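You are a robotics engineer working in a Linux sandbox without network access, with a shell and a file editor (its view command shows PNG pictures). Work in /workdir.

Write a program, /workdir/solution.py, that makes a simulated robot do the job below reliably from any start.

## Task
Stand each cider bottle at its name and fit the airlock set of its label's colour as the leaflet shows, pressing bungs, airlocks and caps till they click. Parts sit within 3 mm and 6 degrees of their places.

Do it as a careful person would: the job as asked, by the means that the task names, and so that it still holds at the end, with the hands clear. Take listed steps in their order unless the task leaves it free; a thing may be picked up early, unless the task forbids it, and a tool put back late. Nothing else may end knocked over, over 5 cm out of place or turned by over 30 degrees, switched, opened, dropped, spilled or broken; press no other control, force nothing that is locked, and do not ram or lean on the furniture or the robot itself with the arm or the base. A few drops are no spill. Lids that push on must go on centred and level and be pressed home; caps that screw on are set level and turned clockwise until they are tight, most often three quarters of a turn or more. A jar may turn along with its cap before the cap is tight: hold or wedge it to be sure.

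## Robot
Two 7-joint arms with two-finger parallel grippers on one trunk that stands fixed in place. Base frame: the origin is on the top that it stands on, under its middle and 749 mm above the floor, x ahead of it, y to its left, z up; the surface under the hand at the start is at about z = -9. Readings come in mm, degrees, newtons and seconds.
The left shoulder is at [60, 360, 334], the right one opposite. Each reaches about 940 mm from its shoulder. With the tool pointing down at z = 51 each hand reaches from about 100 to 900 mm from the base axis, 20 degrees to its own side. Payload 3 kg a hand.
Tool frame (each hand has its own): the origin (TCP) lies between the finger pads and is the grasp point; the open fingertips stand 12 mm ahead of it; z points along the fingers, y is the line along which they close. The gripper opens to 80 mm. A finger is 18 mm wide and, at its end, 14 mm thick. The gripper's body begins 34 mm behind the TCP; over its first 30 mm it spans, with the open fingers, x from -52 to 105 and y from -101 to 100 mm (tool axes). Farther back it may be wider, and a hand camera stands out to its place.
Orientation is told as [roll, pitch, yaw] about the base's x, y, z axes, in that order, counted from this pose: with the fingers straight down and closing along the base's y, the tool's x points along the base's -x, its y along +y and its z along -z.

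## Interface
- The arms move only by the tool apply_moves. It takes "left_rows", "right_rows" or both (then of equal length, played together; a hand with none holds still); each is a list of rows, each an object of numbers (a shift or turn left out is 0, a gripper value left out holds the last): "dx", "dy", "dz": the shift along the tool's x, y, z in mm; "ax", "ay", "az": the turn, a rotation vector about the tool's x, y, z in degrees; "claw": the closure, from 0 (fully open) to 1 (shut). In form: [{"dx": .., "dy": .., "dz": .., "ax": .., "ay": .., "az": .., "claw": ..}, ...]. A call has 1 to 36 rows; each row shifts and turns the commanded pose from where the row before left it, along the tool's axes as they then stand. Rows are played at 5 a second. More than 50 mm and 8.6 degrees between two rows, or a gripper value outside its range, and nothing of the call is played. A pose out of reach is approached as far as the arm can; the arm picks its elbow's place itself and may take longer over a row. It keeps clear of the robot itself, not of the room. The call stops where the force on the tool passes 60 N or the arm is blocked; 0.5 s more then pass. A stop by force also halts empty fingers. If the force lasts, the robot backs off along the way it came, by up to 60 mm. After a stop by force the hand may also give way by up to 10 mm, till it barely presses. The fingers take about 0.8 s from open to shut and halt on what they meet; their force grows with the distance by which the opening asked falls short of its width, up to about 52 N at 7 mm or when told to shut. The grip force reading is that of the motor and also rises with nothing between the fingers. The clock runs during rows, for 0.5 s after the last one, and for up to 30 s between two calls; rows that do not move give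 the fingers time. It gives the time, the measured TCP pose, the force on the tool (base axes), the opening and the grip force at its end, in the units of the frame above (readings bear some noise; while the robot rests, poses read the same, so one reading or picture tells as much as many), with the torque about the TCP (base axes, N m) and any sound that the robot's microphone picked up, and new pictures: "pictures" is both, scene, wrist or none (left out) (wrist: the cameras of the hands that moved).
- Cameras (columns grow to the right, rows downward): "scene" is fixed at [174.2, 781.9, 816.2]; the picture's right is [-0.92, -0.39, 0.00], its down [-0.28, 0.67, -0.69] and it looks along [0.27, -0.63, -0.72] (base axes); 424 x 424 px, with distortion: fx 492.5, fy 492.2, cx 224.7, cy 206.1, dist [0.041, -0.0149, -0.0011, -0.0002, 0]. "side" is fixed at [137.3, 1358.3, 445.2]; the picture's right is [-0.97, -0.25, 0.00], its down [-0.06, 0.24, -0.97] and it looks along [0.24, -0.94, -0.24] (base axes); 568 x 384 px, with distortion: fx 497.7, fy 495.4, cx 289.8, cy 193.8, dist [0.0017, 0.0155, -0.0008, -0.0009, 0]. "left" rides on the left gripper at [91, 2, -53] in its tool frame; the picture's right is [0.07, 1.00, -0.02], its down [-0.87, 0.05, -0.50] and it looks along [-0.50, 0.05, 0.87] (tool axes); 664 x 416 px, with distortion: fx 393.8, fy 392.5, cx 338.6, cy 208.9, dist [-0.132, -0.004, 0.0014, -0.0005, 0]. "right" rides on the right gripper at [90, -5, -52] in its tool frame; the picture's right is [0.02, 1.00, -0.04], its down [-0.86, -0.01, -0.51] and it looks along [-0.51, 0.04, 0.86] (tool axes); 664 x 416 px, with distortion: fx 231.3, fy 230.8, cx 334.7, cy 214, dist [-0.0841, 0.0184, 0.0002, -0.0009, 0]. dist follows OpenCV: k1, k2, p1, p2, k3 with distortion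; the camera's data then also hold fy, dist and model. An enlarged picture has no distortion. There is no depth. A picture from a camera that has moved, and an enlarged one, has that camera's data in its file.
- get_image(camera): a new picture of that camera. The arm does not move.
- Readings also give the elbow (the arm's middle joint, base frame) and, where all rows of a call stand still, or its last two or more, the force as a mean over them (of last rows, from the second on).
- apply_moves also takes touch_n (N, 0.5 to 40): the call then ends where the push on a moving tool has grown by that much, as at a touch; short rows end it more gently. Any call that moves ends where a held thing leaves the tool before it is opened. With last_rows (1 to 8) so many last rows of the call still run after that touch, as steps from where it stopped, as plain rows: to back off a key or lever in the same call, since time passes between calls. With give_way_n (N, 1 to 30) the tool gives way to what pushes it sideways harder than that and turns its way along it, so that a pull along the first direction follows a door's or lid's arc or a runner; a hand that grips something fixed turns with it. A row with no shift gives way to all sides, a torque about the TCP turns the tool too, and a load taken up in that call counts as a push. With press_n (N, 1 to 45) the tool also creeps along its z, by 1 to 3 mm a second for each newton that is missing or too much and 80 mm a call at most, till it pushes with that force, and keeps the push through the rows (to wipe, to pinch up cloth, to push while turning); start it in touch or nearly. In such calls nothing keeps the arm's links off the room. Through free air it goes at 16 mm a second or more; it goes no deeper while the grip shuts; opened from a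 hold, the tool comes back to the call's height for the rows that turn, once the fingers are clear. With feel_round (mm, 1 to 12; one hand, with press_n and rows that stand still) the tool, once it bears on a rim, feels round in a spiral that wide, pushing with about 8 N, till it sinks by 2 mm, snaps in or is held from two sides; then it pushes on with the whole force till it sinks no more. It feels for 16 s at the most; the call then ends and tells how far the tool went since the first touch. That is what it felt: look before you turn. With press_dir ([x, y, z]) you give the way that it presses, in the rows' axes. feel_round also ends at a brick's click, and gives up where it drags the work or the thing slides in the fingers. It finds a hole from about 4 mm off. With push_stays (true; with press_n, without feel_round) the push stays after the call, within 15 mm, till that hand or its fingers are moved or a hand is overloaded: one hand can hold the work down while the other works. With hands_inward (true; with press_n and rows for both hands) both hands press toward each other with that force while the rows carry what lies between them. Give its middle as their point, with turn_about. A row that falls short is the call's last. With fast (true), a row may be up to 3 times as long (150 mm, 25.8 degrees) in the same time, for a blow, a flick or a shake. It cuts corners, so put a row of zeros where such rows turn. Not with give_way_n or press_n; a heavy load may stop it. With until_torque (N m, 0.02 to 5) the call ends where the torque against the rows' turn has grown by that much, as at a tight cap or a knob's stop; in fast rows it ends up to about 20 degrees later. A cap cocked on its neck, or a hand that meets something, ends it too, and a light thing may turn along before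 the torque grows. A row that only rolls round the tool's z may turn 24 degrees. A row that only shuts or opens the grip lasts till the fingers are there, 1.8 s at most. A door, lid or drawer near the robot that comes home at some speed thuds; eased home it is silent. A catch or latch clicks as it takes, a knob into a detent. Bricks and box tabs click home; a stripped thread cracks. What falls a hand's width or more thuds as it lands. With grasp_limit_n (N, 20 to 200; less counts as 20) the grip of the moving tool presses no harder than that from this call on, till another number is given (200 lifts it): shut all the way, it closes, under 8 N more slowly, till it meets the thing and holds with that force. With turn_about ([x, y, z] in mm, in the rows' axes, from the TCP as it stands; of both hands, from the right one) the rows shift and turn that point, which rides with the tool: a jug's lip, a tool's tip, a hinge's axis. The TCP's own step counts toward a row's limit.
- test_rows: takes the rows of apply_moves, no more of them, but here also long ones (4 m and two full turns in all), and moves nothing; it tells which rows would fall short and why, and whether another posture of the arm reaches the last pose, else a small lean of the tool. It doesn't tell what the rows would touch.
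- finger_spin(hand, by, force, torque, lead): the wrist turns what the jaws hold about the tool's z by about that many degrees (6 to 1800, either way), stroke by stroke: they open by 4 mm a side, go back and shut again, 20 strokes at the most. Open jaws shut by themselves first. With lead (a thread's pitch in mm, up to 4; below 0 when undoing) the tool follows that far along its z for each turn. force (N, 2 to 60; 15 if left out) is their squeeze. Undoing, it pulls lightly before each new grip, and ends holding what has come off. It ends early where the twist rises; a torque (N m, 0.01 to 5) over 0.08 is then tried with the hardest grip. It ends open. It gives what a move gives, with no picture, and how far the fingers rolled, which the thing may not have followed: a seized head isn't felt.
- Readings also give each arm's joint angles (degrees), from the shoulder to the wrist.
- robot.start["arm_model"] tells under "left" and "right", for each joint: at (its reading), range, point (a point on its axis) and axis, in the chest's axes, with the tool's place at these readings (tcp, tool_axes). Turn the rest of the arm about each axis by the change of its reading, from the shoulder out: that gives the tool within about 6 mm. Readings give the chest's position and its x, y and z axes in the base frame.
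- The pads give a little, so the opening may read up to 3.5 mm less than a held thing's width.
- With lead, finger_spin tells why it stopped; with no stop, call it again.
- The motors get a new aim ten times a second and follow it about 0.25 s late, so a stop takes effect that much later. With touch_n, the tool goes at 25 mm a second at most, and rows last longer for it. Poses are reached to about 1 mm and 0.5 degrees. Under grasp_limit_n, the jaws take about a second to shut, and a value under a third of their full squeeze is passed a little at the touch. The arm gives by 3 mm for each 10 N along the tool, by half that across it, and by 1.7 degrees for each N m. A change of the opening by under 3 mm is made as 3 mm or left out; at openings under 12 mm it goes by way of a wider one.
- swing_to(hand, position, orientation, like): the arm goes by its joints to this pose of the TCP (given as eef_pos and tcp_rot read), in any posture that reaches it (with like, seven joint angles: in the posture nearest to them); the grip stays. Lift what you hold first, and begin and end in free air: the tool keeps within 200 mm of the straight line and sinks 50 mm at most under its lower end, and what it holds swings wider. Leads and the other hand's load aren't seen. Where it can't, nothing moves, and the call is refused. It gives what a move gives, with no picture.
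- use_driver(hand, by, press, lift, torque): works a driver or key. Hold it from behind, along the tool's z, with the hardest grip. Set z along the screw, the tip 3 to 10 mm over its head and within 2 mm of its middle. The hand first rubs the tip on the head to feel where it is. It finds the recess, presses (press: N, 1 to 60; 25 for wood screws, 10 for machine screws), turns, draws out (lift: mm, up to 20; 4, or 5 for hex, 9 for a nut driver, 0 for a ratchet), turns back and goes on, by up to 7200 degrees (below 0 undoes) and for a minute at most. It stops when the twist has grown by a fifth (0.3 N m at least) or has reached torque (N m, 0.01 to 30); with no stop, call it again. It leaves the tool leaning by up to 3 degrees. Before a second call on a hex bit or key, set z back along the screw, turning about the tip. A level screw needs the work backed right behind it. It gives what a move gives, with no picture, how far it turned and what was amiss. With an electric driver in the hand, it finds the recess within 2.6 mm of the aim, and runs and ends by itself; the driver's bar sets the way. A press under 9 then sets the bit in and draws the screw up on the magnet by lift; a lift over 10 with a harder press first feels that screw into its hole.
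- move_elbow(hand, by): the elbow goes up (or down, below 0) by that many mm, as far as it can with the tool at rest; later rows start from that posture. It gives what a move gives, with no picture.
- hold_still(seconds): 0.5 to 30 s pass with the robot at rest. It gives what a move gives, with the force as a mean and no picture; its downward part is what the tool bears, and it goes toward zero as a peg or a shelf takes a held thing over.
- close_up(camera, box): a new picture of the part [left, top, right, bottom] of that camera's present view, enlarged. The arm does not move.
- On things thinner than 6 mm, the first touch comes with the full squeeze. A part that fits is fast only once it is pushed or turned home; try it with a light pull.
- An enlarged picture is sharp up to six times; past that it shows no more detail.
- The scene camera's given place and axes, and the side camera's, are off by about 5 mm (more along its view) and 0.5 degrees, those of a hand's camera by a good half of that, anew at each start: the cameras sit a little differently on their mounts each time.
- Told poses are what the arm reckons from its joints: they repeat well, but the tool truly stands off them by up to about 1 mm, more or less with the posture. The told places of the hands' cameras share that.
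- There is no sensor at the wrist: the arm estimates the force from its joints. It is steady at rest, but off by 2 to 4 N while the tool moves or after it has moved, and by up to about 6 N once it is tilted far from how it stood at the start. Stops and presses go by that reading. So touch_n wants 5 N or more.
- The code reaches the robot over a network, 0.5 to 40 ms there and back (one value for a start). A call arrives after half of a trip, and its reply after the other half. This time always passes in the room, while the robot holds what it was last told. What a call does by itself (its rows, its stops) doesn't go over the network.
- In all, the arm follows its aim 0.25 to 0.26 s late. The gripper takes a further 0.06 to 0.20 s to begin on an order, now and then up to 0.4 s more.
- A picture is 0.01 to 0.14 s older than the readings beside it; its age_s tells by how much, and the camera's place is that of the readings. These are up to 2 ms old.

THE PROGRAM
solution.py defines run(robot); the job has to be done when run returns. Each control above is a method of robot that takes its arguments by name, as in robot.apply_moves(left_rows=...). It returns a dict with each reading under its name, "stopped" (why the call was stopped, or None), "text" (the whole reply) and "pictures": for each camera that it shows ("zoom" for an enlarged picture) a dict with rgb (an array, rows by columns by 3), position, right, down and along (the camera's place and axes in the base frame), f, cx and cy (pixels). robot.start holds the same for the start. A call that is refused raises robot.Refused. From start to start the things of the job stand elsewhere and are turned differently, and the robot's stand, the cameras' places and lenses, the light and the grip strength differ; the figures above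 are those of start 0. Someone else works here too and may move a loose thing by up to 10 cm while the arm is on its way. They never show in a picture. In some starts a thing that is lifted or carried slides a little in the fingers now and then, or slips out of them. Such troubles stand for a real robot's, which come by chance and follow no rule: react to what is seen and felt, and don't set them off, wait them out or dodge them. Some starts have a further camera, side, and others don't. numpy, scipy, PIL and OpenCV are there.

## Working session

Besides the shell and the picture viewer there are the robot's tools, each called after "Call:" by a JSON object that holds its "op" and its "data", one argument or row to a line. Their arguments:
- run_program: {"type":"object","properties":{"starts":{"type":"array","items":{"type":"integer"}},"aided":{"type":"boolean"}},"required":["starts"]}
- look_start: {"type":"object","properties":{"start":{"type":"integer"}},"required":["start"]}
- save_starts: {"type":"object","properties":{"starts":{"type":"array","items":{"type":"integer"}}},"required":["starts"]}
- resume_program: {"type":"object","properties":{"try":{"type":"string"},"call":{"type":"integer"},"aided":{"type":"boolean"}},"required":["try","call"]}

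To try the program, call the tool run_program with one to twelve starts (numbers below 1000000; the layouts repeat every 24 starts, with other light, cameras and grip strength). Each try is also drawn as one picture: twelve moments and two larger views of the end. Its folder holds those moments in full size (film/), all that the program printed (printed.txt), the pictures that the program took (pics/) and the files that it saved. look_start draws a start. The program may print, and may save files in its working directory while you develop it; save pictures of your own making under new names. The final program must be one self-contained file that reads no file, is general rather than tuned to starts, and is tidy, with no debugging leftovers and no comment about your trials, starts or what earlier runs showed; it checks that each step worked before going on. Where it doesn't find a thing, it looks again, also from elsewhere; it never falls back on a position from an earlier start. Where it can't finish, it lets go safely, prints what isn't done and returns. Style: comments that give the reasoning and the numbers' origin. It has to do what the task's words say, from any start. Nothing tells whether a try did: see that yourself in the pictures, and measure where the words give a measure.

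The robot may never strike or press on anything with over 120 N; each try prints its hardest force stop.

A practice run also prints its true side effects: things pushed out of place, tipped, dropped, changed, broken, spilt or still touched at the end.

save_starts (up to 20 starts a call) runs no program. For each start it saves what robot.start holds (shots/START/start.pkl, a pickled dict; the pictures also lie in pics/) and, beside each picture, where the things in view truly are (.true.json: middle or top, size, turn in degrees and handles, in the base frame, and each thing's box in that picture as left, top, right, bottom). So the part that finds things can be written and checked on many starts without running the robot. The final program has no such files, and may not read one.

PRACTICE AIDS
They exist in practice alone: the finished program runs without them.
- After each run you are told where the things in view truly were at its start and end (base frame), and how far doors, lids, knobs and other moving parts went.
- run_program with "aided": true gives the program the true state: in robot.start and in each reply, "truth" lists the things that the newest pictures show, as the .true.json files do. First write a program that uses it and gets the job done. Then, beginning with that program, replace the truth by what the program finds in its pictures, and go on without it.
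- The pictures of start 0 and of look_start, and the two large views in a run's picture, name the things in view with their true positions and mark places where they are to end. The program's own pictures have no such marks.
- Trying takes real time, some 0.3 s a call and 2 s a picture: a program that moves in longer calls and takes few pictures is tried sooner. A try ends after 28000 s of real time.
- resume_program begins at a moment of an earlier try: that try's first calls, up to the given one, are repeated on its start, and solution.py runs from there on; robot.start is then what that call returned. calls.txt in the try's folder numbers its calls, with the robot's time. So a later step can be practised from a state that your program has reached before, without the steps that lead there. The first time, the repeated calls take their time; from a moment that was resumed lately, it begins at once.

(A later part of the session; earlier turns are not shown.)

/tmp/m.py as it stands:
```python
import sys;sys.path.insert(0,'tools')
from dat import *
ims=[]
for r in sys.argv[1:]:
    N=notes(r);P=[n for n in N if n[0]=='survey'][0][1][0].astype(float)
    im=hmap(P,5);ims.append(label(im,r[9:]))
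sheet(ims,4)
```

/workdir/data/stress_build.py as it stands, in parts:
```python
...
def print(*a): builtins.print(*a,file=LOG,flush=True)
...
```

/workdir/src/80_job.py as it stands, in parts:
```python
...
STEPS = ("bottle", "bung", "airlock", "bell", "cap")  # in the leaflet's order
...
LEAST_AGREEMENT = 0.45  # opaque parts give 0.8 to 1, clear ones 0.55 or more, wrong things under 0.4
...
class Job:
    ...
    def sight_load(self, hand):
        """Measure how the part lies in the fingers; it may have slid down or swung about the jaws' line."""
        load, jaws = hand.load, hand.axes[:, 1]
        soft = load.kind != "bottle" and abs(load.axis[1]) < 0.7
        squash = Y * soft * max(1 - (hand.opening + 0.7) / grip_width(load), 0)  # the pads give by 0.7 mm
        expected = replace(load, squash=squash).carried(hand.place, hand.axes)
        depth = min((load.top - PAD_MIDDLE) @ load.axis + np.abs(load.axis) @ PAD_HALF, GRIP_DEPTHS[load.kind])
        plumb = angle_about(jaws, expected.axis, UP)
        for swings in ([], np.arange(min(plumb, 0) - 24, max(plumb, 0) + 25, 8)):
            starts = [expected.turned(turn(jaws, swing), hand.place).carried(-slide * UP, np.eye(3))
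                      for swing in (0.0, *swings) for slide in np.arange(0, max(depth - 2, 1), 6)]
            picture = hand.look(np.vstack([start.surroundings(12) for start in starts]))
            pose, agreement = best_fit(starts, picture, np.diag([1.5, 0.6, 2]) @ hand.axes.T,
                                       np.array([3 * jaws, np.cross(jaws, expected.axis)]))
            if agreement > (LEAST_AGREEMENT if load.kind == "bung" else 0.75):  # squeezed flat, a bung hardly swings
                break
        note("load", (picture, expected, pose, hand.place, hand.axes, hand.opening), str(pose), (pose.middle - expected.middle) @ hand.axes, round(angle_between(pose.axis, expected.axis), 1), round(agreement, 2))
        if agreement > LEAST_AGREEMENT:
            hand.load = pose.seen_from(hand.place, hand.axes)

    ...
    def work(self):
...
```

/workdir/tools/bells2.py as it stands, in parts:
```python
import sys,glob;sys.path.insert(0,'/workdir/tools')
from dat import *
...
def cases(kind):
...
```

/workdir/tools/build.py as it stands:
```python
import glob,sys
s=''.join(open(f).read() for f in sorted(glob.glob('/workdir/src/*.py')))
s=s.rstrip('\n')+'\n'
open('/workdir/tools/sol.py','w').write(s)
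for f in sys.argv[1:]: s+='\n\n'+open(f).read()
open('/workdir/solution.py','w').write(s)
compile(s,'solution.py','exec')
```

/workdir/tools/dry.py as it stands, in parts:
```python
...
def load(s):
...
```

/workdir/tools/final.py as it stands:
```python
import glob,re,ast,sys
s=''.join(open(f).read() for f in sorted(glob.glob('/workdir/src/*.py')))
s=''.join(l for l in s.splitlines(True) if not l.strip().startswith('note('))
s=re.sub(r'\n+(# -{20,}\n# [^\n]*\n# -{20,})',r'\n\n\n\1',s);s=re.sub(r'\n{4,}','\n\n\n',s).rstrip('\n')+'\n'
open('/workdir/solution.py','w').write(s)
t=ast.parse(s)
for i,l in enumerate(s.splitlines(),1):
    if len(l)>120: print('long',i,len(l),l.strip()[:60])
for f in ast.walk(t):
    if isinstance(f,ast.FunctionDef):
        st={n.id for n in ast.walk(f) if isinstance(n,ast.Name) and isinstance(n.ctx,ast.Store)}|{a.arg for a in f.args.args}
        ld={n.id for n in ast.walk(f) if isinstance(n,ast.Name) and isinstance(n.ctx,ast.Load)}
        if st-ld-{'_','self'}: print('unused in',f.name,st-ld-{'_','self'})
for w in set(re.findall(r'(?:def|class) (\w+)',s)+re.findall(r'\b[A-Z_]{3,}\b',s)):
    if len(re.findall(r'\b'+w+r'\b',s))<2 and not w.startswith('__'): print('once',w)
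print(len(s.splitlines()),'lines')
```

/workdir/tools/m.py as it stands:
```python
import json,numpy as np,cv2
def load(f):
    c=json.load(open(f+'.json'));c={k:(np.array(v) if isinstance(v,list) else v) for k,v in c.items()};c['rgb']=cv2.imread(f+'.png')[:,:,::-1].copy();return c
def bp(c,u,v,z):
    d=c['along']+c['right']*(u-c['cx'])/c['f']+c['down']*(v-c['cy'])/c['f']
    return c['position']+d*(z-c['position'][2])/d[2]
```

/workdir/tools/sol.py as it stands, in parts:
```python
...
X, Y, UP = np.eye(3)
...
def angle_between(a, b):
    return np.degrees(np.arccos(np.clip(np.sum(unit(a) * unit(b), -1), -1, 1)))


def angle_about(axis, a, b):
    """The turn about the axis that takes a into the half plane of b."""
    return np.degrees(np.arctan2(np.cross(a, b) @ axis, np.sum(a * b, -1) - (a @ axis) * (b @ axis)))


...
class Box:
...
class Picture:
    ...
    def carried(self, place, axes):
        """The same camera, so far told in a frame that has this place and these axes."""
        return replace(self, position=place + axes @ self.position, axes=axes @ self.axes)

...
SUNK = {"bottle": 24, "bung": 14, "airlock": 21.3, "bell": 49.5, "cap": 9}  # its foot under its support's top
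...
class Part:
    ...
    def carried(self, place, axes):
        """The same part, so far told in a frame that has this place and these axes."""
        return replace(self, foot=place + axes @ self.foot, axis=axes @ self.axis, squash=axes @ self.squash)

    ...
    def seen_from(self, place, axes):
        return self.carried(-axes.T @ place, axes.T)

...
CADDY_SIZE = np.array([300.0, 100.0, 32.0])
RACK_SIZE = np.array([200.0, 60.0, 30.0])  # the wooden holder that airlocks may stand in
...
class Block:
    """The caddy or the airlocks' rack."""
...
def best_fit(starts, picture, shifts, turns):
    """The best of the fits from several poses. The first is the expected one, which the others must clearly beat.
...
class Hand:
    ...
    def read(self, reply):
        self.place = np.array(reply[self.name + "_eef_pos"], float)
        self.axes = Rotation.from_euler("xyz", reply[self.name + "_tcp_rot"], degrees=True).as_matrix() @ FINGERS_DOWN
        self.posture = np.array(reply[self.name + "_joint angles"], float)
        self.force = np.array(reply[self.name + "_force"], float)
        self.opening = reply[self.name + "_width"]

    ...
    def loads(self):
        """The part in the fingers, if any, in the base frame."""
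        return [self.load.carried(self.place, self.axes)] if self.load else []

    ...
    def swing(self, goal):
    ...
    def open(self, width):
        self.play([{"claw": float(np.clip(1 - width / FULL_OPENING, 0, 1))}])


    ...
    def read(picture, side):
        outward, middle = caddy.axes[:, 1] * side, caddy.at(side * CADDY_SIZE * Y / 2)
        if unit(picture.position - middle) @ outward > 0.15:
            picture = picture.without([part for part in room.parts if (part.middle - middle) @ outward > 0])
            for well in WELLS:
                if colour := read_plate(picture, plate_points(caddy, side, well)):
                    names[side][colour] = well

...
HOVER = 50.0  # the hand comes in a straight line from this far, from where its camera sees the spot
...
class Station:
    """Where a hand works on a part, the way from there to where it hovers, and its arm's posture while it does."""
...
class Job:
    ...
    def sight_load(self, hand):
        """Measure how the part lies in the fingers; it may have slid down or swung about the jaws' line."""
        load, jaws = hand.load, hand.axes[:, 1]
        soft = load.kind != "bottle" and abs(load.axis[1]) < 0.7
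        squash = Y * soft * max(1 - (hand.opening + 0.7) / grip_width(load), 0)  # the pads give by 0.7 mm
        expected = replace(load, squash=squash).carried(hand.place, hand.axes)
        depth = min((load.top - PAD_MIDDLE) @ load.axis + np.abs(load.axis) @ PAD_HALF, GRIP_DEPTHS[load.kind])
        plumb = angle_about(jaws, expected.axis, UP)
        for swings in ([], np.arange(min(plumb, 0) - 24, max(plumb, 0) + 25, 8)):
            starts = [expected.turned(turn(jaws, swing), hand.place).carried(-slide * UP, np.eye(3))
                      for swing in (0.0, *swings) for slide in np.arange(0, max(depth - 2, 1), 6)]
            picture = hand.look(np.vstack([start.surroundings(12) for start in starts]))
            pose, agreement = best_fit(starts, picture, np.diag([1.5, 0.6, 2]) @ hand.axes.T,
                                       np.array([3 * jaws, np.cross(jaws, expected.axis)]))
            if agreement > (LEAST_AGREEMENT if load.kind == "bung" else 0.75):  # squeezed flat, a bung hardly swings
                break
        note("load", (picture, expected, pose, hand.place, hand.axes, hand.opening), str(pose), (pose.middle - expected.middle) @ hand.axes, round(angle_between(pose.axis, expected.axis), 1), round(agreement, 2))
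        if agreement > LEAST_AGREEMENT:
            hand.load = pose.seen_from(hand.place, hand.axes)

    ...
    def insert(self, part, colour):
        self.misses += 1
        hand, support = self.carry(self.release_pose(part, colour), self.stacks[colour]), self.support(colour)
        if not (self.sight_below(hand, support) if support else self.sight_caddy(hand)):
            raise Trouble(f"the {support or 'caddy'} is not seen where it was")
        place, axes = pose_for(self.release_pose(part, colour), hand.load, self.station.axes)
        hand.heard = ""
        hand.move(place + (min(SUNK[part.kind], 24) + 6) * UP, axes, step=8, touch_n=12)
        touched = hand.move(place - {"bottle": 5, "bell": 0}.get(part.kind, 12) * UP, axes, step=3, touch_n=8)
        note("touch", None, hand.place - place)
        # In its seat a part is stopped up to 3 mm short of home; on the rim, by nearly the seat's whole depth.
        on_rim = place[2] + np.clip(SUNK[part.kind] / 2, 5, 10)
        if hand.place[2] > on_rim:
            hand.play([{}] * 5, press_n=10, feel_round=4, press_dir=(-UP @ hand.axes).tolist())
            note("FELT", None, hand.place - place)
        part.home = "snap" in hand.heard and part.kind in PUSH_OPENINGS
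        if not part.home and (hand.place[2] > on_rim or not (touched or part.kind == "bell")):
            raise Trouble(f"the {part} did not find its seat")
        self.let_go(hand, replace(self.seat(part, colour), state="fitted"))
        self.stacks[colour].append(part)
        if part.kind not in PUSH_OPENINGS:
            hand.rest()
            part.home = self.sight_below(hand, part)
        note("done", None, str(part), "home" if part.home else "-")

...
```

Call:
{"op": "resume_program", "data": {
  "try": "056_start7041",
  "call": 813,
  "aided": true
}}

```text
start 7041: the program ran to its end; ended at 995 s after 22 calls; force stops 0; side effects: al pear bell is still touched; picture: runs/063_start7041/film.png
truly, at the start (base frame, mm): bottle caddy middle [319.0, 71.0, 9.0], turned -94.0 degrees; apple cider bottle middle [264.0, 334.0, 65.0], turned 162.0 degrees; airlock bell middle [343.0, 318.0, 10.0], turned 118.0 degrees; pear cider bottle middle [469.0, 236.0, 65.0], turned -153.0 degrees; airlock bell middle [400.0, -38.0, 10.0], turned 59.0 degrees; cherry cider bottle middle [360.0, 468.0, 65.0], turned -48.0 degrees; airlock bell middle [456.0, -254.0, 10.0], turned 156.0 degrees; green bung middle [156.0, -31.0, 6.0], turned -99.0 degrees; green airlock middle [434.0, -377.0, 10.0], turned 143.0 degrees; green airlock cap middle [287.0, -229.0, -1.0], turned -149.0 degrees; yellow bung middle [246.0, -153.0, 6.0], turned -95.0 degrees; yellow airlock middle [538.0, -172.0, 10.0], turned 29.0 degrees; yellow airlock cap middle [208.0, -235.0, -1.0], turned -124.0 degrees; red bung middle [450.0, 165.0, 6.0], turned 31.0 degrees; red airlock middle [363.0, -212.0, 42.0], turned -71.0 degrees; red airlock cap middle [34.0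, -209.0, -1.0], turned -86.0 degrees
truly, at the end (base frame, mm): bottle caddy middle [319.0, 71.0, 9.0], turned -94.0 degrees; apple cider bottle middle [325.0, 168.0, 73.0], turned 172.0 degrees; airlock bell middle [321.0, 73.0, 185.0], turned 177.0 degrees; pear cider bottle middle [320.0, 71.0, 73.0], turned 147.0 degrees; airlock bell middle [303.0, -23.0, 234.0], turned 64.0 degrees; cherry cider bottle middle [307.0, -23.0, 86.0], turned -145.0 degrees; airlock bell middle [325.0, 169.0, 185.0], turned -124.0 degrees; green bung middle [325.0, 168.0, 144.0], turned 171.0 degrees; green airlock middle [325.0, 168.0, 176.0], turned 6.0 degrees; green airlock cap middle [287.0, -229.0, -1.0], turned -149.0 degrees; yellow bung middle [320.0, 71.0, 144.0], turned -62.0 degrees; yellow airlock middle [320.0, 71.0, 176.0], turned -20.0 degrees; yellow airlock cap middle [208.0, -235.0, -1.0], turned -124.0 degrees; red bung middle [303.0, -23.0, 157.0], turned -78.0 degrees; red airlock middle [302.0, -23.0, 189.0], turned -39.0 degrees; red airlock cap middle [34.0, -209.0, -1.0], turned -86.0 degrees
[308.4, -24.4, 259.5] [1.9, -0.5, -0.5]  [([308.0, -24.0, 236.0], 0), ([312.0, -24.0, 176.0], 0)]
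[309.3, -24.2, 257.5] [1.8, -0.5, -0.2]  [([309.0, -24.0, 234.0], 0), ([312.0, -24.0, 176.0], 0)]
[308.5, -24.2, 255.9] [1.7, -1.0, 0.0]  [([308.0, -24.0, 232.0], 0), ([312.0, -24.0, 176.0], 0)]
[308.7, -24.7, 255.7] [0.8, -0.2, 4.7]  [([308.0, -25.0, 232.0], 0), ([312.0, -24.0, 176.0], 0)]
[309.7, -25.2, 255.0] [1.9, -0.3, 7.3]  [([308.0, -25.0, 231.0], 4), ([312.0, -24.0, 176.0], 0)]
[309.3, -24.9, 252.7] [2.1, -1.1, 5.7]  [([306.0, -24.0, 229.0], 13), ([308.0, -24.0, 176.0], 1)]
[308.5, -25.0, 247.7] [2.5, -0.6, 1.6]  [([305.0, -24.0, 225.0], 16), ([305.0, -24.0, 176.0], 3)]
[309.1, -24.4, 247.2] [2.6, -0.6, 4.4]  [([305.0, -24.0, 224.0], 17), ([305.0, -24.0, 176.0], 2)]
[308.8, -24.5, 245.4] [2.5, -0.4, 3.9]  [([304.0, -24.0, 223.0], 22), ([303.0, -24.0, 177.0], 3)]
[309.4, -24.9, 243.4] [2.6, -0.4, 3.6]  [([303.0, -24.0, 222.0], 27), ([302.0, -24.0, 177.0], 3)]
[308.7, -24.3, 255.6] [3.0, -0.3, -4.3]  [([303.0, -23.0, 234.0], 27), ([302.0, -23.0, 189.0], 3)]
```

```bash
cd /workdir && cat > dev/rim.py <<'EOF'
import numpy as np
from scipy.spatial.transform import Rotation
def run(robot):
    r = robot.start; h = "left"
    R = Rotation.from_euler("xyz", r[h + "_tcp_rot"], degrees=True).as_matrix() @ np.diag([-1., 1, -1])
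    def tell(r):
        z = robot.close_up(camera=h, box=[200, 60, 480, 340])
        print(r[h + "_eef_pos"], r[h + "_force"], r[h + "_width"], (r.get("stopped") or "")[:16], [(x["centre"], x["tilt"]) for x in z["truth"] if x["centre"][2] > 170 and x["centre"][1] < 20])
    def go(v, n=1, **k):
        v = R.T @ np.array(v, float) / n
        tell(robot.apply_moves(left_rows=[dict(dx=v[0], dy=v[1], dz=v[2])] * n, **k))
    def claw(w): tell(robot.apply_moves(left_rows=[{"claw": 1 - w / 80}]))
    tell(r)
    #STEPS
EOF
(cat dev/rim.py; cat <<'EOF'
    claw(33)
    go((0, 0, 20), 2)
    go((0, 0, 20), 2)
EOF
) > solution.py
```

```text
(no output)
```

Call:
{"op": "resume_program", "data": {
  "try": "056_start7041",
  "call": 817,
  "aided": true
}}

```text
start 7041: the program ran to its end; ended at 1000 s after 7 calls; force stops 0; side effects: none; picture: runs/064_start7041/film.png
truly, at the start (base frame, mm): bottle caddy middle [319.0, 71.0, 9.0], turned -94.0 degrees; apple cider bottle middle [264.0, 334.0, 65.0], turned 162.0 degrees; airlock bell middle [343.0, 318.0, 10.0], turned 118.0 degrees; pear cider bottle middle [469.0, 236.0, 65.0], turned -153.0 degrees; airlock bell middle [400.0, -38.0, 10.0], turned 59.0 degrees; cherry cider bottle middle [360.0, 468.0, 65.0], turned -48.0 degrees; airlock bell middle [456.0, -254.0, 10.0], turned 156.0 degrees; green bung middle [156.0, -31.0, 6.0], turned -99.0 degrees; green airlock middle [434.0, -377.0, 10.0], turned 143.0 degrees; green airlock cap middle [287.0, -229.0, -1.0], turned -149.0 degrees; yellow bung middle [246.0, -153.0, 6.0], turned -95.0 degrees; yellow airlock middle [538.0, -172.0, 10.0], turned 29.0 degrees; yellow airlock cap middle [208.0, -235.0, -1.0], turned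 -124.0 degrees; red bung middle [450.0, 165.0, 6.0], turned 31.0 degrees; red airlock middle [363.0, -212.0, 42.0], turned -71.0 degrees; red airlock cap middle [34.0, -209.0, -1.0], turned -86.0 degrees
truly, at the end (base frame, mm): bottle caddy middle [319.0, 71.0, 9.0], turned -94.0 degrees; apple cider bottle middle [325.0, 168.0, 73.0], turned 172.0 degrees; airlock bell middle [321.0, 73.0, 185.0], turned 177.0 degrees; pear cider bottle middle [320.0, 71.0, 73.0], turned 147.0 degrees; airlock bell middle [310.0, -23.0, 185.0], turned 45.0 degrees; cherry cider bottle middle [312.0, -24.0, 73.0], turned -146.0 degrees; airlock bell middle [325.0, 169.0, 185.0], turned -124.0 degrees; green bung middle [325.0, 168.0, 144.0], turned 171.0 degrees; green airlock middle [325.0, 168.0, 176.0], turned 6.0 degrees; green airlock cap middle [287.0, -229.0, -1.0], turned -149.0 degrees; yellow bung middle [320.0, 71.0, 144.0], turned -62.0 degrees; yellow airlock middle [320.0, 71.0, 176.0], turned -20.0 degrees; yellow airlock cap middle [208.0, -235.0, -1.0], turned -124.0 degrees; red bung middle [312.0, -24.0, 144.0], turned -79.0 degrees; red airlock middle [312.0, -24.0, 176.0], turned -40.0 degrees; red airlock cap middle [34.0, -209.0, -1.0], turned -86.0 degrees
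[312.2, -26.2, 242.5] [2.0, -0.4, -0.4] 20.3  [([304.0, -25.0, 222.0], 35), ([302.0, -24.0, 177.0], 3)]
[312.2, -26.2, 242.4] [1.4, -0.7, -0.5] 33.4  [([310.0, -23.0, 185.0], 1), ([312.0, -24.0, 176.0], 0)]
[311.8, -26.0, 262.4] [1.9, -0.7, -1.2] 33.4  [([310.0, -23.0, 185.0], 0), ([312.0, -24.0, 176.0], 0)]
[312.6, -27.0, 282.8] [1.8, -0.1, -1.6] 33.4  [([310.0, -23.0, 185.0], 0), ([312.0, -24.0, 176.0], 0)]
```

```bash
cd /workdir && python3 - <<'EOF'
p='src/80_job.py';s=open(p).read()
old='''        plumb = angle_about(jaws, expected.axis, UP)
'''
new='''        plumb, across = angle_about(jaws, expected.axis, UP), np.cross(jaws, expected.axis)
        shifts, turns = np.diag([1.5, 0.6, 2]) @ hand.axes.T, np.array([3 * jaws, across])
        if load.kind == "bell":  # plain white and seen from the side, it shows its distance worse than the grip tells it
            shifts, turns = np.array([0.5 * across, 0.6 * jaws, 2 * expected.axis]), np.array([jaws, across])
'''
assert old in s;s=s.replace(old,new)
old='''            pose, agreement = best_fit(starts, picture, np.diag([1.5, 0.6, 2]) @ hand.axes.T,
                                       np.array([3 * jaws, np.cross(jaws, expected.axis)]))
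'''
new='''            pose, agreement = best_fit(starts, picture, shifts, turns)
'''
assert old in s;s=s.replace(old,new)
old='''        on_rim = place[2] + np.clip(SUNK[part.kind] / 2, 5, 10)
'''
new='''        # A bell that is 7 mm in may be wedged aslant: let go, it drops home, but pulled back it lifts the bottle.
        on_rim = place[2] + np.clip(SUNK[part.kind] / 2, 5, 15)
'''
assert old in s;s=s.replace(old,new)
open(p,'w').write(s)
EOF
python3 tools/build.py
cat > tools/bells4.py <<'EOF'
import sys;sys.path.insert(0,'/workdir/tools')
from bells2 import *
import sol,types
last=[0]
sol.note=lambda *a:last.__setitem__(0,a[-1])
R=[]
for run,i,pic,exp,pose,place,axes,op,pic2,prior,est,tb,tilt,ta,F,after in cases('bell'):
    h=types.SimpleNamespace(load=replace(exp,squash=np.zeros(3)).seen_from(place,axes),axes=axes,place=place,opening=op,look=lambda p:pic)
    Job.sight_load(None,h);p=h.load.carried(place,axes)
    r=[*(F@(p.foot-tb.foot-est.top+ta.top)),last[0],angle_between(p.axis,tb.axis)];R.append(r)
    if np.hypot(*r[:2])>1.9 or r[3]<0.75 or r[4]>3: print(run,i,np.round(r,2))
R=np.array(R);print(R.mean(0),R.std(0))
EOF
python3 tools/bells4.py
```

```text
030_start19 104 [-0.01 -0.33 -0.35  0.58  0.36]
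030_start21 112 [5.91 0.36 1.96 0.87 7.32]
032_start2 109 [ 0.03 -0.51 -1.17  0.72  0.77]
032_start7 101 [ 0.14 -0.88  0.26  0.6   0.23]
034_start1021 106 [ 0.04 -0.12 -0.35  0.39  0.14]
034_start1021 113 [ 0.51  0.8  -0.44  0.25  0.2 ]
035_start1021 85 [ 0.12  0.09 -0.13  0.41  0.22]
035_start1021 92 [ 0.83  0.18 -0.01  0.22  0.14]
035_start2025 89 [0.47 0.9  0.07 0.7  0.15]
035_start2034 96 [-0.24 -0.33 -0.43  0.68  0.41]
035_start2058 75 [ 0.45 -0.39 -1.18  0.72  0.27]
036_start3031 82 [-2.65  0.61 -0.17  0.7   0.38]
036_start3035 77 [2.13 0.44 1.76 0.95 1.04]
037_start3034 85 [ 0.11 -0.65 -1.18  0.41  0.09]
037_start3039 82 [-1.07  0.25 -0.14  0.74  0.36]
037_start3043 94 [ 0.37 -0.74  1.66  0.59  0.33]
040_start5024 368 [-1.08 -0.26 -0.69  0.67  0.74]
[-0.19  0.01 -0.22  0.9   0.56] [0.79 0.44 0.61 0.12 0.57]
```

```bash
cd /workdir && python3 - <<'EOF'
p='src/80_job.py';s=open(p).read()
old='''            if agreement > (LEAST_AGREEMENT if load.kind == "bung" else 0.75):  # squeezed flat, a bung hardly swings
'''
new='''            # A bung is squeezed flat and a bell weighs next to nothing, so these hardly swing.
            if agreement > (LEAST_AGREEMENT if load.kind in ("bung", "bell") else 0.75):
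'''
assert old in s;s=s.replace(old,new)
open(p,'w').write(s)
EOF
python3 tools/build.py; python3 tools/bells4.py | awk '{print}' | tail -22 | cut -c1-70
grep -l "^MODEL" runs/05*/solution.py | head -1
cat > dev/t_bell.py <<'EOF'

def note(tag, data, *text):
    if tag in ("touch", "FELT", "load", "done", "plan"): print(tag, *[np.round(t, 1) if isinstance(t, np.ndarray) else t for t in text])
def run(robot):
    import pickle, base64
    class Proxy:
        def __getattr__(self, n): return getattr(robot, n)
    p = Proxy(); p.start = dict(robot.start); p.start["arm_model"] = pickle.loads(base64.b64decode(MODEL))
    p.start["pictures"] = {h: robot.get_image(camera=h)["pictures"][h] for h in ("left", "right")}
    job = Job(p); room = job.room; s = 0.955
    job.hands[0].camera_error = np.array([1.4, -0.1, 3.3, -0.3, 0.1, 0]); job.hands[1].camera_error = np.array([-0.7, 0.5, -0.6, -0.1, -0.3, 0.2])
    room.unseen = [Box(np.array([1000.0, 0, 0]), np.eye(3), np.array([400.0, 1000, 300]))]; room.table = -6.5
    room.tabletop = np.ones((200, 320), bool)
    job.wells = {"green": 1, "yellow": 0, "red": -1}
    room.caddy = Block(CADDY_SIZE, np.array([318.3, 71.3, 24.1]), 85.94, s); room.rack = Block(RACK_SIZE, np.array([362.6, -211.3, 22.4]), 91.1, s)
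    for colour, xy in (("green", (325, 168)), ("yellow", (320, 71)), ("red", (312, -24))):
        for kind, z in zip(STEPS, (73, 144, 176, 185)):
            q = Part(kind, "white" if kind == "bell" else colour, np.zeros(3), UP, s, "fitted", True)
            q.foot = np.array([*xy, z - q.length / 2]); room.parts.append(q); job.stacks[colour].append(q)
    part = job.stacks["red"].pop(); part.state, part.home = "held", False; part.foot = np.array([312, -24.5, 258 - part.length / 2])
    hand = job.hands[0]; hand.load = part.seen_from(hand.place, hand.axes)
    job.station = Station(0, hand, part, hand.load, hand.place, hand.axes, HOVER * UP)
    plain, left = pose_for, [OFF]
    def off(a, b, c):
        place, axes = plain(a, b, c)
        return place + (np.append(left.pop(), 0) if left else 0), axes
    globals()["pose_for"] = off
    job.look_round = lambda: None
    job.work()
EOF
cat > tools/tb.sh <<'EOF'
#!/bin/bash
(grep -h "^MODEL" $(grep -l "^MODEL" runs/05*/solution.py | head -1); echo "OFF=($1,$2)") > /tmp/m.py
python3 tools/build.py /tmp/m.py dev/t_bell.py
EOF
chmod +x tools/tb.sh; tools/tb.sh -3.5 0
```

```text
030_start19 104 [-0.01 -0.33 -0.35  0.58  0.36]
030_start21 112 [1.36 0.15 0.34 0.74 1.27]
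032_start2 109 [ 0.03 -0.51 -1.17  0.72  0.77]
032_start7 101 [ 0.14 -0.88  0.26  0.6   0.23]
034_start1021 106 [ 0.04 -0.12 -0.35  0.39  0.14]
034_start1021 113 [ 0.51  0.8  -0.44  0.25  0.2 ]
035_start1021 85 [ 0.12  0.09 -0.13  0.41  0.22]
035_start1021 92 [ 0.83  0.18 -0.01  0.22  0.14]
035_start2025 89 [0.47 0.9  0.07 0.7  0.15]
035_start2034 96 [-0.24 -0.33 -0.43  0.68  0.41]
035_start2058 75 [ 0.45 -0.39 -1.18  0.72  0.27]
036_start3031 82 [-2.65  0.61 -0.17  0.7   0.38]
036_start3035 77 [2.13 0.44 1.76 0.95 1.04]
037_start3034 85 [ 0.11 -0.65 -1.18  0.41  0.09]
037_start3039 82 [-1.07  0.25 -0.14  0.74  0.36]
037_start3043 94 [ 0.37 -0.74  1.66  0.59  0.33]
040_start5024 368 [-1.08 -0.26 -0.69  0.67  0.74]
[-0.21  0.01 -0.23  0.9   0.53] [0.67 0.43 0.6  0.12 0.33]
runs/054_start6022/solution.py
```

Call:
{"op": "resume_program", "data": {
  "try": "056_start7041",
  "call": 813
}}

```text
start 7041: the program ran to its end; ended at 1007 s after 14 calls; force stops 0; side effects: none; picture: runs/065_start7041/film.png
truly, at the start (base frame, mm): bottle caddy middle [319.0, 71.0, 9.0], turned -94.0 degrees; apple cider bottle middle [264.0, 334.0, 65.0], turned 162.0 degrees; airlock bell middle [343.0, 318.0, 10.0], turned 118.0 degrees; pear cider bottle middle [469.0, 236.0, 65.0], turned -153.0 degrees; airlock bell middle [400.0, -38.0, 10.0], turned 59.0 degrees; cherry cider bottle middle [360.0, 468.0, 65.0], turned -48.0 degrees; airlock bell middle [456.0, -254.0, 10.0], turned 156.0 degrees; green bung middle [156.0, -31.0, 6.0], turned -99.0 degrees; green airlock middle [434.0, -377.0, 10.0], turned 143.0 degrees; green airlock cap middle [287.0, -229.0, -1.0], turned -149.0 degrees; yellow bung middle [246.0, -153.0, 6.0], turned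 -95.0 degrees; yellow airlock middle [538.0, -172.0, 10.0], turned 29.0 degrees; yellow airlock cap middle [208.0, -235.0, -1.0], turned -124.0 degrees; red bung middle [450.0, 165.0, 6.0], turned 31.0 degrees; red airlock middle [363.0, -212.0, 42.0], turned -71.0 degrees; red airlock cap middle [34.0, -209.0, -1.0], turned -86.0 degrees
truly, at the end (base frame, mm): bottle caddy middle [319.0, 71.0, 9.0], turned -94.0 degrees; apple cider bottle middle [325.0, 168.0, 73.0], turned 172.0 degrees; airlock bell middle [321.0, 73.0, 185.0], turned 177.0 degrees; pear cider bottle middle [320.0, 71.0, 73.0], turned 147.0 degrees; airlock bell middle [312.0, -24.0, 185.0], turned 95.0 degrees; cherry cider bottle middle [312.0, -24.0, 73.0], turned -147.0 degrees; airlock bell middle [325.0, 169.0, 185.0], turned -124.0 degrees; green bung middle [325.0, 168.0, 144.0], turned 171.0 degrees; green airlock middle [325.0, 168.0, 176.0], turned 6.0 degrees; green airlock cap middle [287.0, -229.0, -1.0], turned -149.0 degrees; yellow bung middle [320.0, 71.0, 144.0], turned -62.0 degrees; yellow airlock middle [320.0, 71.0, 176.0], turned -20.0 degrees; yellow airlock cap middle [208.0, -235.0, -1.0], turned -124.0 degrees; red bung middle [312.0, -24.0, 144.0], turned -80.0 degrees; red airlock middle [312.0, -24.0, 176.0], turned -41.0 degrees; red airlock cap middle [34.0, -209.0, -1.0], turned -86.0 degrees
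load white bell [ 0.3  0.2 -1.2] 0.1 0.85
touch [-0.5 -0.1 22.9]
FELT [ 3.2  1.4 10.2]
done white bell home
```

```bash
cd /workdir && tools/tb.sh 4.5 0
```

```text
(no output)
```

Call:
{"op": "resume_program", "data": {
  "try": "056_start7041",
  "call": 813
}}

```text
start 7041: the program ran to its end; ended at 999 s after 13 calls; force stops 0; side effects: none; picture: runs/066_start7041/film.png
truly, at the start (base frame, mm): bottle caddy middle [319.0, 71.0, 9.0], turned -94.0 degrees; apple cider bottle middle [264.0, 334.0, 65.0], turned 162.0 degrees; airlock bell middle [343.0, 318.0, 10.0], turned 118.0 degrees; pear cider bottle middle [469.0, 236.0, 65.0], turned -153.0 degrees; airlock bell middle [400.0, -38.0, 10.0], turned 59.0 degrees; cherry cider bottle middle [360.0, 468.0, 65.0], turned -48.0 degrees; airlock bell middle [456.0, -254.0, 10.0], turned 156.0 degrees; green bung middle [156.0, -31.0, 6.0], turned -99.0 degrees; green airlock middle [434.0, -377.0, 10.0], turned 143.0 degrees; green airlock cap middle [287.0, -229.0, -1.0], turned -149.0 degrees; yellow bung middle [246.0, -153.0, 6.0], turned -95.0 degrees; yellow airlock middle [538.0, -172.0, 10.0], turned 29.0 degrees; yellow airlock cap middle [208.0, -235.0, -1.0], turned -124.0 degrees; red bung middle [450.0, 165.0, 6.0], turned 31.0 degrees; red airlock middle [363.0, -212.0, 42.0], turned -71.0 degrees; red airlock cap middle [34.0, -209.0, -1.0], turned -86.0 degrees
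truly, at the end (base frame, mm): bottle caddy middle [319.0, 71.0, 9.0], turned -94.0 degrees; apple cider bottle middle [325.0, 168.0, 73.0], turned 172.0 degrees; airlock bell middle [321.0, 73.0, 185.0], turned 177.0 degrees; pear cider bottle middle [320.0, 71.0, 73.0], turned 147.0 degrees; airlock bell middle [310.0, -24.0, 185.0], turned 57.0 degrees; cherry cider bottle middle [312.0, -24.0, 73.0], turned -148.0 degrees; airlock bell middle [325.0, 169.0, 185.0], turned -124.0 degrees; green bung middle [325.0, 168.0, 144.0], turned 171.0 degrees; green airlock middle [325.0, 168.0, 176.0], turned 6.0 degrees; green airlock cap middle [287.0, -229.0, -1.0], turned -149.0 degrees; yellow bung middle [320.0, 71.0, 144.0], turned -62.0 degrees; yellow airlock middle [320.0, 71.0, 176.0], turned -20.0 degrees; yellow airlock cap middle [208.0, -235.0, -1.0], turned -124.0 degrees; red bung middle [312.0, -24.0, 144.0], turned -81.0 degrees; red airlock middle [312.0, -24.0, 176.0], turned -41.0 degrees; red airlock cap middle [34.0, -209.0, -1.0], turned -86.0 degrees
load white bell [ 0.3  0.2 -1.2] 0.1 0.85
touch [-0.4 -0.4 -0.1]
done white bell home
```

```bash
cd /workdir && tools/tb.sh -5.5 1.5
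```

```text
(no output)
```

Call:
{"op": "resume_program", "data": {
  "try": "056_start7041",
  "call": 813
}}

```text
start 7041: the program ran to its end; ended at 1012 s after 14 calls; force stops 0; side effects: none; picture: runs/067_start7041/film.png
truly, at the start (base frame, mm): bottle caddy middle [319.0, 71.0, 9.0], turned -94.0 degrees; apple cider bottle middle [264.0, 334.0, 65.0], turned 162.0 degrees; airlock bell middle [343.0, 318.0, 10.0], turned 118.0 degrees; pear cider bottle middle [469.0, 236.0, 65.0], turned -153.0 degrees; airlock bell middle [400.0, -38.0, 10.0], turned 59.0 degrees; cherry cider bottle middle [360.0, 468.0, 65.0], turned -48.0 degrees; airlock bell middle [456.0, -254.0, 10.0], turned 156.0 degrees; green bung middle [156.0, -31.0, 6.0], turned -99.0 degrees; green airlock middle [434.0, -377.0, 10.0], turned 143.0 degrees; green airlock cap middle [287.0, -229.0, -1.0], turned -149.0 degrees; yellow bung middle [246.0, -153.0, 6.0], turned -95.0 degrees; yellow airlock middle [538.0, -172.0, 10.0], turned 29.0 degrees; yellow airlock cap middle [208.0, -235.0, -1.0], turned -124.0 degrees; red bung middle [450.0, 165.0, 6.0], turned 31.0 degrees; red airlock middle [363.0, -212.0, 42.0], turned -71.0 degrees; red airlock cap middle [34.0, -209.0, -1.0], turned -86.0 degrees
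truly, at the end (base frame, mm): bottle caddy middle [319.0, 71.0, 9.0], turned -94.0 degrees; apple cider bottle middle [325.0, 168.0, 73.0], turned 172.0 degrees; airlock bell middle [321.0, 73.0, 185.0], turned 177.0 degrees; pear cider bottle middle [320.0, 71.0, 73.0], turned 147.0 degrees; airlock bell middle [312.0, -24.0, 185.0], turned 47.0 degrees; cherry cider bottle middle [312.0, -23.0, 73.0], turned -147.0 degrees; airlock bell middle [325.0, 169.0, 185.0], turned -124.0 degrees; green bung middle [325.0, 168.0, 144.0], turned 171.0 degrees; green airlock middle [325.0, 168.0, 176.0], turned 6.0 degrees; green airlock cap middle [287.0, -229.0, -1.0], turned -149.0 degrees; yellow bung middle [320.0, 71.0, 144.0], turned -62.0 degrees; yellow airlock middle [320.0, 71.0, 176.0], turned -20.0 degrees; yellow airlock cap middle [208.0, -235.0, -1.0], turned -124.0 degrees; red bung middle [312.0, -23.0, 144.0], turned -80.0 degrees; red airlock middle [312.0, -23.0, 176.0], turned -40.0 degrees; red airlock cap middle [34.0, -209.0, -1.0], turned -86.0 degrees
load white bell [ 0.3  0.2 -1.2] 0.1 0.85
touch [-0.4 -0.4 23.1]
FELT [5.6 0.3 9.9]
done white bell home
```

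```bash
cd /workdir && tools/tb.sh 1 4
```

```text
(no output)
```

Call:
{"op": "resume_program", "data": {
  "try": "056_start7041",
  "call": 813
}}

```text
start 7041: the program ran to its end; ended at 1015 s after 14 calls; force stops 0; side effects: none; picture: runs/068_start7041/film.png
truly, at the start (base frame, mm): bottle caddy middle [319.0, 71.0, 9.0], turned -94.0 degrees; apple cider bottle middle [264.0, 334.0, 65.0], turned 162.0 degrees; airlock bell middle [343.0, 318.0, 10.0], turned 118.0 degrees; pear cider bottle middle [469.0, 236.0, 65.0], turned -153.0 degrees; airlock bell middle [400.0, -38.0, 10.0], turned 59.0 degrees; cherry cider bottle middle [360.0, 468.0, 65.0], turned -48.0 degrees; airlock bell middle [456.0, -254.0, 10.0], turned 156.0 degrees; green bung middle [156.0, -31.0, 6.0], turned -99.0 degrees; green airlock middle [434.0, -377.0, 10.0], turned 143.0 degrees; green airlock cap middle [287.0, -229.0, -1.0], turned -149.0 degrees; yellow bung middle [246.0, -153.0, 6.0], turned -95.0 degrees; yellow airlock middle [538.0, -172.0, 10.0], turned 29.0 degrees; yellow airlock cap middle [208.0, -235.0, -1.0], turned -124.0 degrees; red bung middle [450.0, 165.0, 6.0], turned 31.0 degrees; red airlock middle [363.0, -212.0, 42.0], turned -71.0 degrees; red airlock cap middle [34.0, -209.0, -1.0], turned -86.0 degrees
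truly, at the end (base frame, mm): bottle caddy middle [319.0, 71.0, 9.0], turned -94.0 degrees; apple cider bottle middle [325.0, 168.0, 73.0], turned 172.0 degrees; airlock bell middle [321.0, 73.0, 185.0], turned 177.0 degrees; pear cider bottle middle [320.0, 71.0, 73.0], turned 147.0 degrees; airlock bell middle [313.0, -24.0, 185.0], turned 62.0 degrees; cherry cider bottle middle [312.0, -24.0, 73.0], turned -148.0 degrees; airlock bell middle [325.0, 169.0, 185.0], turned -124.0 degrees; green bung middle [325.0, 168.0, 144.0], turned 171.0 degrees; green airlock middle [325.0, 168.0, 176.0], turned 6.0 degrees; green airlock cap middle [287.0, -229.0, -1.0], turned -149.0 degrees; yellow bung middle [320.0, 71.0, 144.0], turned -62.0 degrees; yellow airlock middle [320.0, 71.0, 176.0], turned -20.0 degrees; yellow airlock cap middle [208.0, -235.0, -1.0], turned -124.0 degrees; red bung middle [312.0, -24.0, 144.0], turned -81.0 degrees; red airlock middle [312.0, -24.0, 176.0], turned -42.0 degrees; red airlock cap middle [34.0, -209.0, -1.0], turned -86.0 degrees
load white bell [ 0.3  0.2 -1.2] 0.1 0.85
touch [-0.3 -0.2 23.2]
FELT [ 3.  -4.1 -2.3]
done white bell home
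```

```bash
cd /workdir && tools/tb.sh -9 0
```

```text
(no output)
```

Call:
{"op": "resume_program", "data": {
  "try": "056_start7041",
  "call": 813
}}

```text
start 7041: the program ran to its end; ended at 1026 s after 24 calls; force stops 0; side effects: none; picture: runs/069_start7041/film.png
truly, at the start (base frame, mm): bottle caddy middle [319.0, 71.0, 9.0], turned -94.0 degrees; apple cider bottle middle [264.0, 334.0, 65.0], turned 162.0 degrees; airlock bell middle [343.0, 318.0, 10.0], turned 118.0 degrees; pear cider bottle middle [469.0, 236.0, 65.0], turned -153.0 degrees; airlock bell middle [400.0, -38.0, 10.0], turned 59.0 degrees; cherry cider bottle middle [360.0, 468.0, 65.0], turned -48.0 degrees; airlock bell middle [456.0, -254.0, 10.0], turned 156.0 degrees; green bung middle [156.0, -31.0, 6.0], turned -99.0 degrees; green airlock middle [434.0, -377.0, 10.0], turned 143.0 degrees; green airlock cap middle [287.0, -229.0, -1.0], turned -149.0 degrees; yellow bung middle [246.0, -153.0, 6.0], turned -95.0 degrees; yellow airlock middle [538.0, -172.0, 10.0], turned 29.0 degrees; yellow airlock cap middle [208.0, -235.0, -1.0], turned -124.0 degrees; red bung middle [450.0, 165.0, 6.0], turned 31.0 degrees; red airlock middle [363.0, -212.0, 42.0], turned -71.0 degrees; red airlock cap middle [34.0, -209.0, -1.0], turned -86.0 degrees
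truly, at the end (base frame, mm): bottle caddy middle [319.0, 71.0, 9.0], turned -94.0 degrees; apple cider bottle middle [325.0, 168.0, 73.0], turned 172.0 degrees; airlock bell middle [321.0, 73.0, 185.0], turned 177.0 degrees; pear cider bottle middle [320.0, 71.0, 73.0], turned 147.0 degrees; airlock bell middle [311.0, -26.0, 185.0], turned 127.0 degrees; cherry cider bottle middle [311.0, -25.0, 73.0], turned -148.0 degrees; airlock bell middle [325.0, 169.0, 185.0], turned -124.0 degrees; green bung middle [325.0, 168.0, 144.0], turned 171.0 degrees; green airlock middle [325.0, 168.0, 176.0], turned 6.0 degrees; green airlock cap middle [287.0, -229.0, -1.0], turned -149.0 degrees; yellow bung middle [320.0, 71.0, 144.0], turned -62.0 degrees; yellow airlock middle [320.0, 71.0, 176.0], turned -20.0 degrees; yellow airlock cap middle [208.0, -235.0, -1.0], turned -124.0 degrees; red bung middle [311.0, -25.0, 144.0], turned -82.0 degrees; red airlock middle [311.0, -25.0, 176.0], turned -42.0 degrees; red airlock cap middle [34.0, -209.0, -1.0], turned -86.0 degrees
load white bell [ 0.3  0.2 -1.2] 0.2 0.86
touch [-0.  -0.1 23.3]
FELT [ 0.7 -1.1 22.9]
Setback with the white bell: the white bell did not find its seat.
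load white bell [-0.4 -0.  -0.3] 0.9 0.75
touch [-0.3 -0.2 17.1]
FELT [ 2.  -0.1  9.9]
done white bell home
```

```bash
cd /workdir && python3 tools/build.py && python3 tools/final.py && cp solution.py data/final_v5.py && diff data/final_v4.py solution.py
```

```text
long 1939 121 if load.kind == "bell":  # plain white and seen from the sid
once run
once STEREO_SGBM_MODE_HH
once TM_CCORR
once INTER_LINEAR
once TCP
once FONT_HERSHEY_DUPLEX
once TERM_CRITERIA_COUNT
once INTER_AREA
once BORDER_REPLICATE
2218 lines
1937c1937,1940
<         plumb = angle_about(jaws, expected.axis, UP)
---
>         plumb, across = angle_about(jaws, expected.axis, UP), np.cross(jaws, expected.axis)
>         shifts, turns = np.diag([1.5, 0.6, 2]) @ hand.axes.T, np.array([3 * jaws, across])
>         if load.kind == "bell":  # plain white and seen from the side, it shows its distance worse than the grip tells it
>             shifts, turns = np.array([0.5 * across, 0.6 * jaws, 2 * expected.axis]), np.array([jaws, across])
1942,1944c1945,1947
<             pose, agreement = best_fit(starts, picture, np.diag([1.5, 0.6, 2]) @ hand.axes.T,
<                                        np.array([3 * jaws, np.cross(jaws, expected.axis)]))
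<             if agreement > (LEAST_AGREEMENT if load.kind == "bung" else 0.75):  # squeezed flat, a bung hardly swings
---
>             pose, agreement = best_fit(starts, picture, shifts, turns)
>             # A bung is squeezed flat and a bell weighs next to nothing, so these hardly swing.
>             if agreement > (LEAST_AGREEMENT if load.kind in ("bung", "bell") else 0.75):
2076c2079,2080
<         on_rim = place[2] + np.clip(SUNK[part.kind] / 2, 5, 10)
---
>         # A bell that is 7 mm in may be wedged aslant: let go, it drops home, but pulled back it lifts the bottle.
>         on_rim = place[2] + np.clip(SUNK[part.kind] / 2, 5, 15)
```

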